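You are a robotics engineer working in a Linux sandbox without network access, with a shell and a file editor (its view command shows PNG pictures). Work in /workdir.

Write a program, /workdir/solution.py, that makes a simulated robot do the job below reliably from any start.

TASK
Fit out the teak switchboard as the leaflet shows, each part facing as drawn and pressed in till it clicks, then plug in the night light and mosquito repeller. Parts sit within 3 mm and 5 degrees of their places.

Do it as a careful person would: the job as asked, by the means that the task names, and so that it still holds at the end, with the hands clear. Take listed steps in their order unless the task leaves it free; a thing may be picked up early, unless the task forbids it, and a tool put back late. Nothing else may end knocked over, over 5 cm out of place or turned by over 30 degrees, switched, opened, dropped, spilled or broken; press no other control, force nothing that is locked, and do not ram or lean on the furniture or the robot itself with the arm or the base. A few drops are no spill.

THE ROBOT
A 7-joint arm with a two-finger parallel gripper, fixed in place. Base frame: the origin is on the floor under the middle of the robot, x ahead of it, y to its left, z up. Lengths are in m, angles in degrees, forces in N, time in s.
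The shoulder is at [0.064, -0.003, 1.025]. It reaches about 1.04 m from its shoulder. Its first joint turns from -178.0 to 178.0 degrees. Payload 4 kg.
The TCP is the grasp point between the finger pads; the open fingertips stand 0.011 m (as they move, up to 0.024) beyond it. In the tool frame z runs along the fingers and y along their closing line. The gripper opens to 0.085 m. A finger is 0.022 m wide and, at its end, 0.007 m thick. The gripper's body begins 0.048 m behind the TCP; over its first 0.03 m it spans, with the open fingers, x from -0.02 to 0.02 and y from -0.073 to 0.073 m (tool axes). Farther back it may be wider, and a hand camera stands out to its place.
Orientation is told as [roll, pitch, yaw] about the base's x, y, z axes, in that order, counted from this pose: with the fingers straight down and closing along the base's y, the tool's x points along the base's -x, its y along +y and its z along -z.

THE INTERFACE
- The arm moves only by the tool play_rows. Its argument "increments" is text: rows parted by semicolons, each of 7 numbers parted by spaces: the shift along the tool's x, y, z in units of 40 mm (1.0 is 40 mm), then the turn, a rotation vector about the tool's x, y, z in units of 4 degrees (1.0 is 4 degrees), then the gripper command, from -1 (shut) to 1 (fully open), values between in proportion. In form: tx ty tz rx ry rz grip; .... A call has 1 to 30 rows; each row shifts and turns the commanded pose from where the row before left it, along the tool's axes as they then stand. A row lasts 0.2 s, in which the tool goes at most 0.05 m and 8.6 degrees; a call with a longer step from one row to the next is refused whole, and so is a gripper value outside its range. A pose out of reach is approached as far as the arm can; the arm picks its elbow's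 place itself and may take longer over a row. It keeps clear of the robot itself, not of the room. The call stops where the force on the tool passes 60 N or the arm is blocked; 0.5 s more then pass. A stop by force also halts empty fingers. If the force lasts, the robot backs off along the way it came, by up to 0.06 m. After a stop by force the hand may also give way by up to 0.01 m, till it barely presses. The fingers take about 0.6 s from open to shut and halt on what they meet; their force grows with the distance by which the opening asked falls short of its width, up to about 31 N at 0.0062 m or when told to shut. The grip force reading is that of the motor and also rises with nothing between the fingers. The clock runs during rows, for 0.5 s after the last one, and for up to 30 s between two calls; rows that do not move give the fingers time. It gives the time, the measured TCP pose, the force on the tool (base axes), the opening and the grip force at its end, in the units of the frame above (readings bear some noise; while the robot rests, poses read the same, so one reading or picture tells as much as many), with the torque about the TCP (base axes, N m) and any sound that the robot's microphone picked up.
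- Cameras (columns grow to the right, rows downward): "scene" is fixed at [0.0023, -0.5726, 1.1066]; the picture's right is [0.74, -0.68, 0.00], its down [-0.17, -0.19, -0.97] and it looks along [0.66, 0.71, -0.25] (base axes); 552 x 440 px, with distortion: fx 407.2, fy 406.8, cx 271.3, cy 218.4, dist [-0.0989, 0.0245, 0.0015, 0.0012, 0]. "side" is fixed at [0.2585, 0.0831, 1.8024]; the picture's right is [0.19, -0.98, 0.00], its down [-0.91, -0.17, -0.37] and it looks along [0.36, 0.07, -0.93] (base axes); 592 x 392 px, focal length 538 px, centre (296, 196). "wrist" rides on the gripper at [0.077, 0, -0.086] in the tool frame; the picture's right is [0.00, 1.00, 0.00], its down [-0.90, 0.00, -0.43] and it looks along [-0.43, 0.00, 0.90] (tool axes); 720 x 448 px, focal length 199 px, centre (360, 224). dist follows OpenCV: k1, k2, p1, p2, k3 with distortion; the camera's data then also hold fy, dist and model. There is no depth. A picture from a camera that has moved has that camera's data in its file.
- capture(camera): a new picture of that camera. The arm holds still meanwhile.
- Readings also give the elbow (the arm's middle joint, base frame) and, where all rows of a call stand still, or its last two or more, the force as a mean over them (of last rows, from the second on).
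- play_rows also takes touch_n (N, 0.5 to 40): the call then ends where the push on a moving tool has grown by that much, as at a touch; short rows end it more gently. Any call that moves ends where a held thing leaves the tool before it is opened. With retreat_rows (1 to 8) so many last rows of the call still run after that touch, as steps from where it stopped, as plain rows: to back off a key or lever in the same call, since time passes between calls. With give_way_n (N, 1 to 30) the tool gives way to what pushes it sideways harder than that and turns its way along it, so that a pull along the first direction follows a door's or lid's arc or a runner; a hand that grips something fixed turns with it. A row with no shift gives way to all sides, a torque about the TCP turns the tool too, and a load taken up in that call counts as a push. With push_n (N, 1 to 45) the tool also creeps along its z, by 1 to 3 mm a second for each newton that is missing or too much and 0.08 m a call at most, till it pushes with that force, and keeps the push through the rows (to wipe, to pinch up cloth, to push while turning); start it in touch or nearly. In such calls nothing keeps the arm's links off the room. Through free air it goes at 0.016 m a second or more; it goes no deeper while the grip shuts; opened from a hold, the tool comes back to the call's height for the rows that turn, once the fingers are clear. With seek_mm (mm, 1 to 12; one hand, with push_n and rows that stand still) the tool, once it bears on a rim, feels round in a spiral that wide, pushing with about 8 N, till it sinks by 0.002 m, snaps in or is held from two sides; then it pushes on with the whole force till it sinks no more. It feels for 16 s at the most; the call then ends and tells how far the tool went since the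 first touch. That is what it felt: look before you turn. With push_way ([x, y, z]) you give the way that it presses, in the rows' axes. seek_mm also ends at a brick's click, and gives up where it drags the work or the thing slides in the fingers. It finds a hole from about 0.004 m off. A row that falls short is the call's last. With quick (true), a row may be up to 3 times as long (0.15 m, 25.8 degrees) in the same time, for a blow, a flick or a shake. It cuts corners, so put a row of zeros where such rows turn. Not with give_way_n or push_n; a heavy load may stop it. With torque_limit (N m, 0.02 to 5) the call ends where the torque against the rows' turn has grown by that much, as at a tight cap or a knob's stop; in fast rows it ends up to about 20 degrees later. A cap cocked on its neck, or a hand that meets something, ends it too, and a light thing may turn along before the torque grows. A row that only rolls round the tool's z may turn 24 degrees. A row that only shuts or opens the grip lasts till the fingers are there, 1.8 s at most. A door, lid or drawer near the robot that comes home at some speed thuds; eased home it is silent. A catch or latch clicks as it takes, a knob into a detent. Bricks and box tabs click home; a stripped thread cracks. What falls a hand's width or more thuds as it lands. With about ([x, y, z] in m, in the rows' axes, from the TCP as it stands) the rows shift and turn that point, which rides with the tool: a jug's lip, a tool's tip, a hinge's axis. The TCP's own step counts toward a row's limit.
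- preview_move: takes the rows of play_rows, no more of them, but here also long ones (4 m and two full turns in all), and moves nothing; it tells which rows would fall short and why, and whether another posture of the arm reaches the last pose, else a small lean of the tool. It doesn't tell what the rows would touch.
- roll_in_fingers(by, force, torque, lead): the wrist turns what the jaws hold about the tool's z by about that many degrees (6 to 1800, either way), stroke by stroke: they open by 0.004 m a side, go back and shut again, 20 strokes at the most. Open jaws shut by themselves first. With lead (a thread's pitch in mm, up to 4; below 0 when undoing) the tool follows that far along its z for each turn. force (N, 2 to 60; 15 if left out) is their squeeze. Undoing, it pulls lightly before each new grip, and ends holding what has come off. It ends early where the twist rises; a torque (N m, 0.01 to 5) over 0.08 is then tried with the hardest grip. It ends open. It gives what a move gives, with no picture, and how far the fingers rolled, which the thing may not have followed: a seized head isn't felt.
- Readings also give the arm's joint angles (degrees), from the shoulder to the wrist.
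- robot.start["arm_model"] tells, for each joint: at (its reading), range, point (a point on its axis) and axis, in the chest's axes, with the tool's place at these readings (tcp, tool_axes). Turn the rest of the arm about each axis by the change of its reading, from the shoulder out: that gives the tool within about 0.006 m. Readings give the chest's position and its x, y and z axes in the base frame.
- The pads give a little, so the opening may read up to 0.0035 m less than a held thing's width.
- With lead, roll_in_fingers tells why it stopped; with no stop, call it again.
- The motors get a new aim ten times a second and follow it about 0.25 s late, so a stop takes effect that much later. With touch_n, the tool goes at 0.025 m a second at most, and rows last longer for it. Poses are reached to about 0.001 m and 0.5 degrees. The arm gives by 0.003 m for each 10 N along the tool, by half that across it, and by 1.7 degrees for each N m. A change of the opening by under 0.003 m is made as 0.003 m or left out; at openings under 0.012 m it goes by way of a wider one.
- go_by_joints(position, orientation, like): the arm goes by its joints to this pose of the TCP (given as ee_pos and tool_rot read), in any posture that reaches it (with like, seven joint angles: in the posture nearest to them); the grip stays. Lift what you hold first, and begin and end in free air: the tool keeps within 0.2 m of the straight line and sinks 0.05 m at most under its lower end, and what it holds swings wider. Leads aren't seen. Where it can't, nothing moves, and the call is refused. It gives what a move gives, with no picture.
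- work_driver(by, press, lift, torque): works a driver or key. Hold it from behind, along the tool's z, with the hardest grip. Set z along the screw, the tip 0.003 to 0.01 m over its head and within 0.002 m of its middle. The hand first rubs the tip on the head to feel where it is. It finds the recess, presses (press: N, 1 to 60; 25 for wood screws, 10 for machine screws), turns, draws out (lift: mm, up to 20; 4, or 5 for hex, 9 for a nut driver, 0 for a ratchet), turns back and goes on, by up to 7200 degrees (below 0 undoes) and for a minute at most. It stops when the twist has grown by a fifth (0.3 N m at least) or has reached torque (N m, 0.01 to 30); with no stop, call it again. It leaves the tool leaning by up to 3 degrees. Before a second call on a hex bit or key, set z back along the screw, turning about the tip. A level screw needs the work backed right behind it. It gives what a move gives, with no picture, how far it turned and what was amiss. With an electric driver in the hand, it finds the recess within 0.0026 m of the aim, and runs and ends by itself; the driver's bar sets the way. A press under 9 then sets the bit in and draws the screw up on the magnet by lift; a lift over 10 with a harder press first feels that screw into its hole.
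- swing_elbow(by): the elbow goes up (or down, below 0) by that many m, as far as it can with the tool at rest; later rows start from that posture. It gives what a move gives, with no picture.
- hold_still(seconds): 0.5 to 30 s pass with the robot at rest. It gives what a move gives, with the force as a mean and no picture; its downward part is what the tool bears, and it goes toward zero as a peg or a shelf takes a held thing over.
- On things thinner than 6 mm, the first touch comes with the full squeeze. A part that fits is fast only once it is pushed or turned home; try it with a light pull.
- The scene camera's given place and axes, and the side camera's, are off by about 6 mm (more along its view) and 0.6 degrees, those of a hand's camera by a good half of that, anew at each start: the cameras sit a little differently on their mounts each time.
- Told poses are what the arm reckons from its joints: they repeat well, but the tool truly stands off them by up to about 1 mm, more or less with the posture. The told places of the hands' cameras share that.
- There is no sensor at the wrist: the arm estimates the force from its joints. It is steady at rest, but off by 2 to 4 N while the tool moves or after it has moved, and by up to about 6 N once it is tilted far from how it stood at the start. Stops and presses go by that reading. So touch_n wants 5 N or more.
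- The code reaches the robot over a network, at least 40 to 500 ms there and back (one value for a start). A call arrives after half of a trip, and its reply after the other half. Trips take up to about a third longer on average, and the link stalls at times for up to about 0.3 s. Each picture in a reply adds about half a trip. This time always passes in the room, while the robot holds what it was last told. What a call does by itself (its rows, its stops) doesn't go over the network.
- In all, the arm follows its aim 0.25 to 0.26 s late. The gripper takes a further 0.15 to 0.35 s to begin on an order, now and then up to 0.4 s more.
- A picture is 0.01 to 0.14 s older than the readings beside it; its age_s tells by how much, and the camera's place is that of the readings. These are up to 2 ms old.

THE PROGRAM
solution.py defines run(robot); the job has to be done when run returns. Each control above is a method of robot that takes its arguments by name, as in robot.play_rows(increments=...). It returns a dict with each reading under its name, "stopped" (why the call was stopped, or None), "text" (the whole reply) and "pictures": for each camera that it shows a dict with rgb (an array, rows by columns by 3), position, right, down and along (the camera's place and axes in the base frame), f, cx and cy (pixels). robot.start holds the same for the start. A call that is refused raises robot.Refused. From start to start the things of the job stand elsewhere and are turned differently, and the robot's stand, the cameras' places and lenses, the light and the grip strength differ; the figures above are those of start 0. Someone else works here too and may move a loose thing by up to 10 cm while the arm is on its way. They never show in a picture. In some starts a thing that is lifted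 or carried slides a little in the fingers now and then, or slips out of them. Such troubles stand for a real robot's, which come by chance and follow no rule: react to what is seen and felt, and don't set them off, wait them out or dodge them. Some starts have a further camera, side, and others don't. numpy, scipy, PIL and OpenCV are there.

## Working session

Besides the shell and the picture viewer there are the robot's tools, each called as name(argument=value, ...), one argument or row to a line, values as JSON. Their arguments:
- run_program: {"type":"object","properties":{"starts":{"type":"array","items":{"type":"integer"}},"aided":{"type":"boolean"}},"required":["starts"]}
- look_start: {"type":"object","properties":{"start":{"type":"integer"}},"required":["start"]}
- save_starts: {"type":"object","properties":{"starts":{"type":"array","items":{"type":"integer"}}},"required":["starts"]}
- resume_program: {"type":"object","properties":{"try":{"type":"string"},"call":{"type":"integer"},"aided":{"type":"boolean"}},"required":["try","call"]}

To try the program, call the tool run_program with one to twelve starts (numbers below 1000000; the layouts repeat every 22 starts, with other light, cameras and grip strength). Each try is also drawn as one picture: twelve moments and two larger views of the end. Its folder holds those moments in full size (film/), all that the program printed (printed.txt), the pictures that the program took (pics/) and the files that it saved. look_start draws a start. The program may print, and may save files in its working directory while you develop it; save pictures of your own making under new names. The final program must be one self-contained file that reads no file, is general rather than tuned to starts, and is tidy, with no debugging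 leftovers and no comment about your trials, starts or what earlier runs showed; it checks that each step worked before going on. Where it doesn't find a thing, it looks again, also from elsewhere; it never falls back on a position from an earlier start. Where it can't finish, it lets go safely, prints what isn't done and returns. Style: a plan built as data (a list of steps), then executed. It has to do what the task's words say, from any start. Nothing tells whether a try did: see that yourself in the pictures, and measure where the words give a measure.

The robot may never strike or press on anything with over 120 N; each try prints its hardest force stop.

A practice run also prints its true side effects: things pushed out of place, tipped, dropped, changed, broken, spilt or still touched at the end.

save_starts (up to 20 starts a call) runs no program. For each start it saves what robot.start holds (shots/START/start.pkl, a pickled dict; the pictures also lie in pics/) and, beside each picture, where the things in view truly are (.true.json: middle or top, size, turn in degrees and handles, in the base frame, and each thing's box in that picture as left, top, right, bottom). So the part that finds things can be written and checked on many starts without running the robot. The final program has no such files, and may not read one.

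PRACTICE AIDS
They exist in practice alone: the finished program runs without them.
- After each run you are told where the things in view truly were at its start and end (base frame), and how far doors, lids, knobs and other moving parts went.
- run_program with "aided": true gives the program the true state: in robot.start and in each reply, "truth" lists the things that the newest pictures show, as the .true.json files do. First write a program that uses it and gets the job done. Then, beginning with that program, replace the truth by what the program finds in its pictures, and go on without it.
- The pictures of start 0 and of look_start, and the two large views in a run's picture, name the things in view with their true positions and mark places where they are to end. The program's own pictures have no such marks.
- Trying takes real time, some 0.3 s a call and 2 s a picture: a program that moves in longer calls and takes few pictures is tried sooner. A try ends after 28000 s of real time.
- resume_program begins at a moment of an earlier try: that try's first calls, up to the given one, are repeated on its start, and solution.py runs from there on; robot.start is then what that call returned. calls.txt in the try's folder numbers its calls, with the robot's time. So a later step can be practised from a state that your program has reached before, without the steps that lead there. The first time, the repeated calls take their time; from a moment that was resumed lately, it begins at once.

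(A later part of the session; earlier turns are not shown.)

View /workdir/v/a.png

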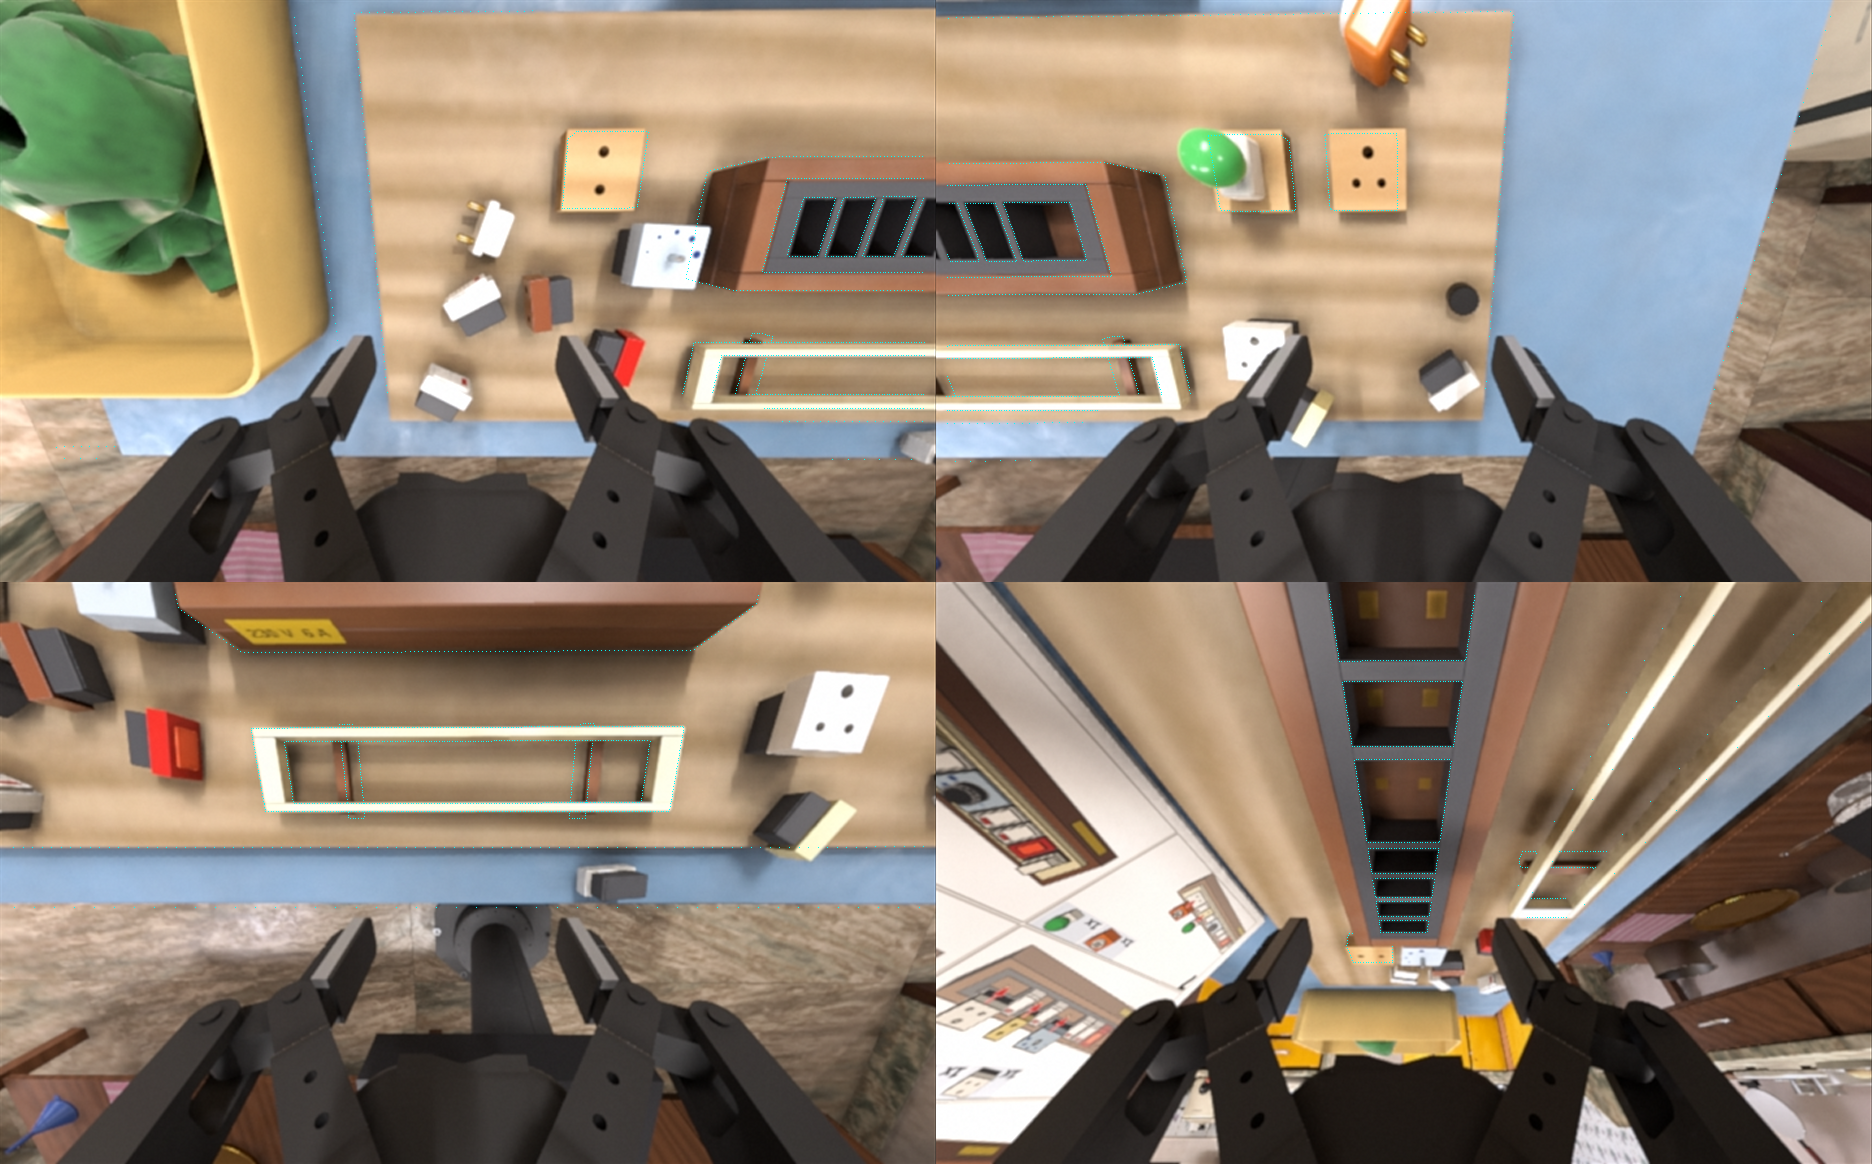

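```bash
cd /workdir && ls -la . src runs | head -100
```

```text
.:
total 96
drwxr-xr-x  8 agent agent 4096 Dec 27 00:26 .
drwxr-xr-x 22 root  root  4096 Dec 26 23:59 ..
-rw-r--r--  1 agent agent  885 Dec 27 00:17 cal.pkl
-rw-r--r--  1 agent agent 1326 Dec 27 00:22 dev_collect.py
-rw-r--r--  1 agent agent 3388 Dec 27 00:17 dim0.py
-rw-r--r--  1 agent agent 1792 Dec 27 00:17 dim1.py
-rw-r--r--  1 agent agent 1881 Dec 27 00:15 dv.py
-rw-r--r--  1 agent agent  587 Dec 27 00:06 grid.py
-rw-r--r--  1 agent agent  827 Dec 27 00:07 leaf.py
-rw-r--r--  1 agent agent 2172 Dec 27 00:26 lib.py
drwxr-xr-x  2 agent agent 4096 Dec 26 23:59 pics
drwxr-xr-x 20 agent agent 4096 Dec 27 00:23 runs
drwxr-xr-x 24 agent agent 4096 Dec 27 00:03 shots
-rw-r--r--  1 agent agent 9873 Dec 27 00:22 solution.py
drwxr-xr-x  2 agent agent 4096 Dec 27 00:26 src
drwxr-xr-x  3 agent agent 4096 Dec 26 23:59 start0
-rw-r--r--  1 agent agent  707 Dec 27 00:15 t1.py
-rw-r--r--  1 agent agent 1504 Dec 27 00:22 t2.py
-rw-r--r--  1 agent agent  395 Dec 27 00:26 t3.py
-rw-r--r--  1 agent agent  558 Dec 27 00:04 tab.py
drwxr-xr-x  2 agent agent 4096 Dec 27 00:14 v

runs:
total 80
drwxr-xr-x 20 agent agent 4096 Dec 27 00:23 .
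drwxr-xr-x  8 agent agent 4096 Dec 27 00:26 ..
drwxr-xr-x  3 agent agent 4096 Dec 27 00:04 003_start1
drwxr-xr-x  4 agent agent 4096 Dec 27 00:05 004_start2
drwxr-xr-x  4 agent agent 4096 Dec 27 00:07 005_start2
drwxr-xr-x  4 agent agent 4096 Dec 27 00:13 006_start11
drwxr-xr-x  4 agent agent 4096 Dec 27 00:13 006_start8
drwxr-xr-x  4 agent agent 4096 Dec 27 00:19 007_start11
drwxr-xr-x  4 agent agent 4096 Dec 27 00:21 008_start11
drwxr-xr-x  4 agent agent 4096 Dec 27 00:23 009_start22
drwxr-xr-x  4 agent agent 4096 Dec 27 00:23 009_start23
drwxr-xr-x  4 agent agent 4096 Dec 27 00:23 009_start24
drwxr-xr-x  4 agent agent 4096 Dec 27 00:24 009_start25
drwxr-xr-x  4 agent agent 4096 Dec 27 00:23 009_start26
drwxr-xr-x  4 agent agent 4096 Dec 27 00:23 009_start27
drwxr-xr-x  4 agent agent 4096 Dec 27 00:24 009_start28
drwxr-xr-x  4 agent agent 4096 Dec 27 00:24 009_start29
drwxr-xr-x  4 agent agent 4096 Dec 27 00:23 009_start30
drwxr-xr-x  4 agent agent 4096 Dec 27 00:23 009_start31
drwxr-xr-x  4 agent agent 4096 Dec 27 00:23 009_start32

src:
total 64
drwxr-xr-x 2 agent agent  4096 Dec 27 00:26 .
drwxr-xr-x 8 agent agent  4096 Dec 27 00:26 ..
-rw-r--r-- 1 agent agent  2137 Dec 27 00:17 00_head.py
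-rw-r--r-- 1 agent agent  2598 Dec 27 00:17 10_solid.py
-rw-r--r-- 1 agent agent  2217 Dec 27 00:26 12_colour.py
-rw-r--r-- 1 agent agent  6722 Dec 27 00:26 15_models.py
-rw-r--r-- 1 agent agent 19439 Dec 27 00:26 20_vision.py
-rw-r--r-- 1 agent agent  6410 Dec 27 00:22 40_arm.py
-rw-r--r-- 1 agent agent  1921 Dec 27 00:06 xarm.py
-rw-r--r-- 1 agent agent  1542 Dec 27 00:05 xbase.py
```

```bash
cd /workdir && cat src/00_head.py src/10_solid.py src/12_colour.py src/15_models.py
```

```text
"""Fit out the teak switchboard as the leaflet shows, then plug in the night light and the mosquito repeller.

The hand camera finds the board and the loose parts by fitting shape models to its pictures. Each part is
fetched (and laid down and taken anew until it can be held the right way), lined up over its place by sight,
let in, pressed home and checked. The order of the work is the list PLAN at the end of the file.
Models are given in millimetres, all else in metres; poses are 4 x 4 matrices in the robot's base frame.
"""
import itertools
from collections import namedtuple
from functools import cached_property

import cv2
import numpy as np
from scipy.spatial import ConvexHull
from scipy.spatial.transform import Rotation

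MM = 0.001
X, Y, Z = np.eye(3)


class Trouble(Exception):
    """Something did not go as meant; the text says what."""


# ---------------------------------------------------------------- poses

def pose(position=(0, 0, 0), rotation=None):
    T = np.eye(4)
    T[:3, 3] = position
    if rotation is not None:
        T[:3, :3] = rotation
    return T


def turn(axis, degrees):
    return Rotation.from_rotvec(np.asarray(axis, float) * np.radians(degrees)).as_matrix()


def inverse(T):
    return pose(-T[:3, :3].T @ T[:3, 3], T[:3, :3].T)


def apply(T, points):
    return np.asarray(points) @ T[:3, :3].T + T[:3, 3]


def shifted(T, by):
    return pose(by) @ T


def from_twist(twist):
    return pose(twist[:3], Rotation.from_rotvec(twist[3:]).as_matrix())


def to_twist(T):
    return np.r_[T[:3, 3], Rotation.from_matrix(T[:3, :3]).as_rotvec()]


def apart(A, B):
    """Distance (m) and angle (degrees) between two poses."""
    twist = to_twist(inverse(A) @ B)
    return np.linalg.norm(twist[:3]), np.degrees(np.linalg.norm(twist[3:]))


def between(A, B, share):
    return A @ from_twist(to_twist(inverse(A) @ B) * share)


def unit(v):
    return v / np.linalg.norm(v, axis=-1, keepdims=True)


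def sphere_points(n):
    k = np.arange(n) + 0.5
    z, a = 1 - 2 * k / n, np.pi * (1 + 5 ** 0.5) * k
    return np.c_[np.sqrt(1 - z * z) * np.cos(a), np.sqrt(1 - z * z) * np.sin(a), z]


# ---------------------------------------------------------------- shapes

class Solid:
    """A convex piece of one colour. A mark is a flat patch on a face: it is seen but takes no room."""

    def __init__(self, colour, points, mark=False, rounding=0.0):
        self.colour, self.mark, self.rounding = colour, mark, rounding * MM
        self.points = np.asarray(points, float) * MM
        self.hull = ConvexHull(self.points)
        self.planes = np.unique(self.hull.equations.round(7), axis=0)
        low, high = self.points.min(0), self.points.max(0)
        self.middle, self.half = (low + high) / 2, (high - low) / 2


def block(colour, width, depth, z0, z1, x=0, y=0, rounding=0, mark=False):
    signs = np.array(list(itertools.product((-1, 1), repeat=3)))
    points = signs * (np.array([width, depth, z1 - z0]) / 2 - rounding)
    if rounding:
        corner = unit(np.array([c for c in itertools.product((0.0, 1.0), repeat=3) if any(c)]))
        points = (points[:, None] + rounding * signs[:, None] * corner).reshape(-1, 3)
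    return Solid(colour, points + [x, y, (z0 + z1) / 2], mark, rounding)


def lathe(colour, profile, x=0, y=0, sides=12, mark=False, rounding=0):
    """A round piece from (z, diameter) pairs."""
    a = np.arange(sides) * 2 * np.pi / sides
    rings = [np.c_[x + d / 2 * np.cos(a), y + d / 2 * np.sin(a), np.full(sides, z)] for z, d in profile]
    return Solid(colour, np.vstack(rings), mark, rounding)


def ball(colour, diameter, z):
    return Solid(colour, sphere_points(120) * diameter / 2 + [0, 0, z], rounding=diameter / 2)


def patch(colour, width, depth, z, x=0, y=0):
    return block(colour, width, depth, z - 0.05, z + 0.05, x, y, mark=True)


def dot(colour, diameter, z, x=0, y=0):
    return lathe(colour, [(z - 0.05, diameter), (z + 0.05, diameter)], x, y, mark=True)


def pin(diameter, length, x, y):
    return lathe("brass", [(0, diameter), (2.5 - length, diameter), (-length, diameter / 2)], x, y, sides=8)


def cast(solids, origin, rays):
    """For each ray the index of the first solid that it meets (-1: none) and 1 / its distance in ray lengths."""
    index, nearness = np.full(len(rays), -1), np.zeros(len(rays))
    for i, solid in enumerate(solids):
        gap = solid.planes[:, :3] @ origin + solid.planes[:, 3]
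        front = gap > 0
        if front.any():
            w = (solid.planes[:, :3] / -(gap[:, None] + 1e-12)) @ rays.T
            enter = w[front].min(0)
            hit = (enter > w[~front].max(0)) & (enter > nearness)
            index[hit], nearness[hit] = i, enter[hit]
    return index, nearness


# For each material: its colour in a picture balanced on the wooden mat, the least and the most light on it,
# and how much gloss may whiten it.
COLOURS = {
    "white": ((228, 224, 220), 0.55, 1.15, 0), "ice": ((205, 215, 225), 0.55, 1.2, 15),
    "dark": ((72, 70, 72), 0.3, 1.35, 5), "black": ((42, 40, 40), 0.5, 1.5, 20),
    "hole": ((55, 50, 45), 0.2, 2.2, 0), "steel": ((170, 165, 160), 0.5, 1.4, 0),
    "red": ((222, 28, 28), 0.5, 1.15, 40), "salmon": ((240, 115, 85), 0.55, 1.1, 20),
    "brown": ((160, 85, 55), 0.4, 1.2, 40), "yellow": ((215, 200, 125), 0.5, 1.15, 25),
    "blue": ((30, 60, 140), 0.5, 1.3, 80), "green": ((70, 190, 85), 0.45, 1.15, 30),
    "orange": ((245, 135, 50), 0.55, 1.1, 35), "brass": ((190, 145, 60), 0.3, 1.25, 30),
    "cream": ((245, 240, 205), 0.5, 1.1, 0), "teak": ((160, 100, 72), 0.35, 1.2, 30),
    "grey": ((85, 85, 88), 0.55, 1.3, 0), "slot": ((60, 48, 42), 0.15, 1.8, 0),
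    "mat": ((178, 148, 112), 0.3, 1.2, 5), "pine": ((232, 180, 115), 0.4, 1.12, 10),
    "table": ((120, 155, 190), 0.35, 1.3, 25), "other": None, "hand": None,
}
COLOUR_NAMES = list(COLOURS)
OTHER, HAND = COLOUR_NAMES.index("other"), COLOUR_NAMES.index("hand")
LEVELS = 43


def colour_table():
    """The log likelihood of each material at each level of red, green and blue, over that of an odd pixel."""
    rgb = np.stack(np.meshgrid(*[np.arange(LEVELS) * 6.0 + 3] * 3, indexing="ij"), -1).reshape(-1, 3).astype("f")
    rows = []
    for colour, least, most, gloss in filter(None, COLOURS.values()):
        total = 0
        for light, shine in itertools.product(np.linspace(least, most, 14), (0, 0.5, 1)):
            mean = np.minimum(np.array(colour) * light + gloss * shine, 250).astype("f")
            spread = 3.0 + 0.017 * mean.mean() + 0.025 * np.ptp(mean)
            off, way = rgb - mean, unit(mean)
            along = off @ way
            square = ((off ** 2).sum(1) - along ** 2) / spread ** 2 + along ** 2 / 12.0 ** 2
            total = total + (1 + square / 8) ** -5.5 / spread ** 2 * (1.5 - shine)
        rows.append(total / total.mean())
    rows += [0.3 * np.max(rows, axis=0)] * 2
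    return np.log(np.array(rows, np.float32) + 2)


COLOUR_TABLE = colour_table()


class Model:
    """A rigid thing made of solids; the first solid is the one whose colour gives it away."""

    def __init__(self, solids, symmetry=1, lookalikes=1):
        self.solids = solids
        self.points = np.vstack([s.points for s in solids])
        self.middle = (self.points.min(0) + self.points.max(0)) / 2
        self.radius = np.linalg.norm(self.points - self.middle, axis=1).max()
        self.colours = sorted({COLOUR_NAMES.index(s.colour) for s in solids})
        self.same = [pose(rotation=turn(Z, 360 * i / symmetry)) for i in range(symmetry)]
        self.alike = [pose(rotation=turn(Z, 360 * i / lookalikes)) for i in range(lookalikes)]

    @cached_property
    def silhouettes(self):
        """For each of DIRECTIONS: evenly spread surface points seen from there, their colours, the area of each."""
        count, rng = 160, np.random.default_rng(0)
        across = np.linspace(-self.radius, self.radius, 44)
        points, colours, areas = [], [], []
        for direction in DIRECTIONS:
            u = unit(np.cross(direction, [0.3, 0.5, 0.8]))
            eye = self.middle + 0.2 * direction
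            rays = (across[:, None, None] * u + across[None, :, None] * np.cross(direction, u)).reshape(-1, 3)
            rays = rays - 0.2 * direction
            index, nearness = cast(self.solids, eye, rays)
            seen = np.flatnonzero(index >= 0)
            chosen = rng.permutation(seen[np.linspace(0, len(seen) - 1, count).astype(int)])
            points.append(eye + rays[chosen] / nearness[chosen, None])
            colours.append([self.colours.index(COLOUR_NAMES.index(self.solids[i].colour)) for i in index[chosen]])
            areas.append(len(seen) * (across[1] - across[0]) ** 2)
        return np.array(points, np.float32), np.array(colours), np.array(areas)


DIRECTIONS = sphere_points(300)


def module(colour, width, *details, **turns):
    """A module: its origin is under the middle of its face plate, y is toward the back of the case."""
    body = block("dark", width - 4, 37, -22, 0, rounding=1)
    return Model([block(colour, width, 45, 0, 14), body, *details], **turns)


def rocker():
    paddle = Solid("white", [[x, y, z] for x in (-7.5, 7.5) for y, z in ((-18, 13), (-18, 14.5), (18, 18), (18, 13))])
    lamp = Solid("red", [[x, y, 16.25 + y * 3.5 / 36 + z] for x in (-4.5, 4.5) for y in (8, 13) for z in (0, 0.1)], True)
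    return module("white", 23, paddle, lamp, lookalikes=2)


def regulator():
    steps = [dot("blue", 2.4 + 0.9 * i, 14, -17 * np.cos(i * np.pi / 4), 17 * np.sin(i * np.pi / 4)) for i in range(5)]
    return module("ice", 47, lathe("steel", [(14, 6), (25, 6)], rounding=2), *steps, lookalikes=4)


MODELS = {
    "rocker": rocker(),
    "fuse module": module("brown", 23, dot("hole", 6, 14, 0, 13), dot("hole", 6, 14, 0, -13), symmetry=2),
    "indicator": module("red", 23, block("salmon", 14, 28, 14, 16), symmetry=2),
    "fan regulator": regulator(),
    "two-pin socket": module("yellow", 23, dot("hole", 5.6, 14, 0, 9.5), dot("hole", 5.6, 14, 0, -9.5), symmetry=2),
    "three-pin socket": module("white", 47, dot("hole", 7.6, 14, 0, 12), dot("hole", 5.6, 14, 9.5, -8),
                               dot("hole", 5.6, 14, -9.5, -8), lookalikes=4),
    "cover frame": Model([block("cream", 312, 6.2, 0, 12, 0, 26.4), block("cream", 312, 6.2, 0, 12, 0, -26.4),
                          block("cream", 15, 59, 0, 12, 148.5), block("cream", 15, 59, 0, 12, -148.5)], symmetry=2),
    "regulator cap": Model([lathe("black", [(0, 25), (9, 26), (18, 26)], sides=20, rounding=8),
                            dot("hole", 7, 0)], symmetry=12),
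    "fuse carrier": Model([block("white", 14, 34, 8, 24, rounding=2), block("white", 21, 42, 0, 8, rounding=2),
                           pin(5, 14, 0, 13), pin(5, 14, 0, -13)], symmetry=2),
    "night light": Model([ball("green", 33, 35), block("white", 22, 40, 0, 20, rounding=3),
                          pin(4.5, 14, 0, 9.5), pin(4.5, 14, 0, -9.5)], symmetry=2),
    "mosquito repeller": Model([block("orange", 40, 42, 0, 26, rounding=4),
                                lathe("white", [(26, 26), (34, 26)], sides=16, rounding=4),
                                pin(7, 16, 0, 12), pin(5, 14, 9.5, -8), pin(5, 14, -9.5, -8)], lookalikes=4),
}

# The board's origin is the middle of the case's top; x runs from the labelled end along the slots, y to the back.
SLOT_X = (-128, -102, -76, -50, -12, 26, 52, 78, 116)
MAT_Z, TABLE_Z = -44, -56
CASE = Model([block("teak", 336, 88, MAT_Z, 0, rounding=1), patch("grey", 305, 61.4, 0),
              *(patch("slot", 44.8 if i in (4, 8) else 20.8, 38.8, 0.1, x) for i, x in enumerate(SLOT_X))])
BENCH = Model([block("mat", 880, 340, TABLE_Z, MAT_Z, 0, -20),
               block("table", 1500, 600, TABLE_Z - 30, TABLE_Z, -70, 50),
               *(block("pine", 52, 52, MAT_Z, MAT_Z + 16, x, 42) for x in (-255, 245, 330)),
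               *(block("teak", 10, 70, MAT_Z, MAT_Z + 8, x, -130) for x in (-92, 92))])
SURROUNDINGS = Model([Solid("other", [[x, y, z] for x in (-245, 245) for y, z in ((160, -56), (340, 214), (370, -56))]),
                      block("other", 260, 400, TABLE_Z, 38, -615, 53, rounding=10)])


def fingertip(opening):
    """How far the fingertips stand beyond the TCP: they swing forward as they shut."""
    return np.sqrt(0.05715 ** 2 - (opening / 2 - 0.005) ** 2) - 0.0327


def hand_boxes(opening):
    """The hand as boxes (x0, x1, y0, y1, z0, z1) in the tool's axes; the first two are the fingers."""
    h, t = opening / 2 / MM, fingertip(opening) / MM
    half = [(-11, 11, h, h + 7.5, t - 38, t), (-14, 14, h, h + 17, t - 52, t - 37), (-20, 20, 0, h + 31, -70, t - 48)]
    mirrored = [box for x0, x1, y0, y1, z0, z1 in half for box in ((x0, x1, y0, y1, z0, z1), (x0, x1, -y1, -y0, z0, z1))]
    return mirrored + [(-20, 20, -73, 73, -105, -60), (-36, 36, -38, 38, -145, -78), (-55, -36, -24, 24, -120, -82),
                       (62, 99, -18, 18, -114, -79), (36, 82, -46, 46, -165, -138), (-44, 44, -44, 44, -330, -145)]


def hand_model(opening, margin):
    """What of the hand shows in its camera's pictures, grown by a margin (mm)."""
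    boxes = hand_boxes(opening)[:8]
    grown = [np.add(box, np.tile([-margin, margin], 3) * (1 if i < 2 else 2)) for i, box in enumerate(boxes)]
    return Model([Solid("hand", list(itertools.product(b[:2], b[2:4], b[4:]))) for b in grown])


class Thing:
    """A model at a pose."""

    def __init__(self, name, model, at):
        self.name, self.model, self.pose = name, model, at

    @property
    def middle(self):
        return apply(self.pose, self.model.middle)

    def at(self, new_pose):
        return Thing(self.name, self.model, new_pose)
```

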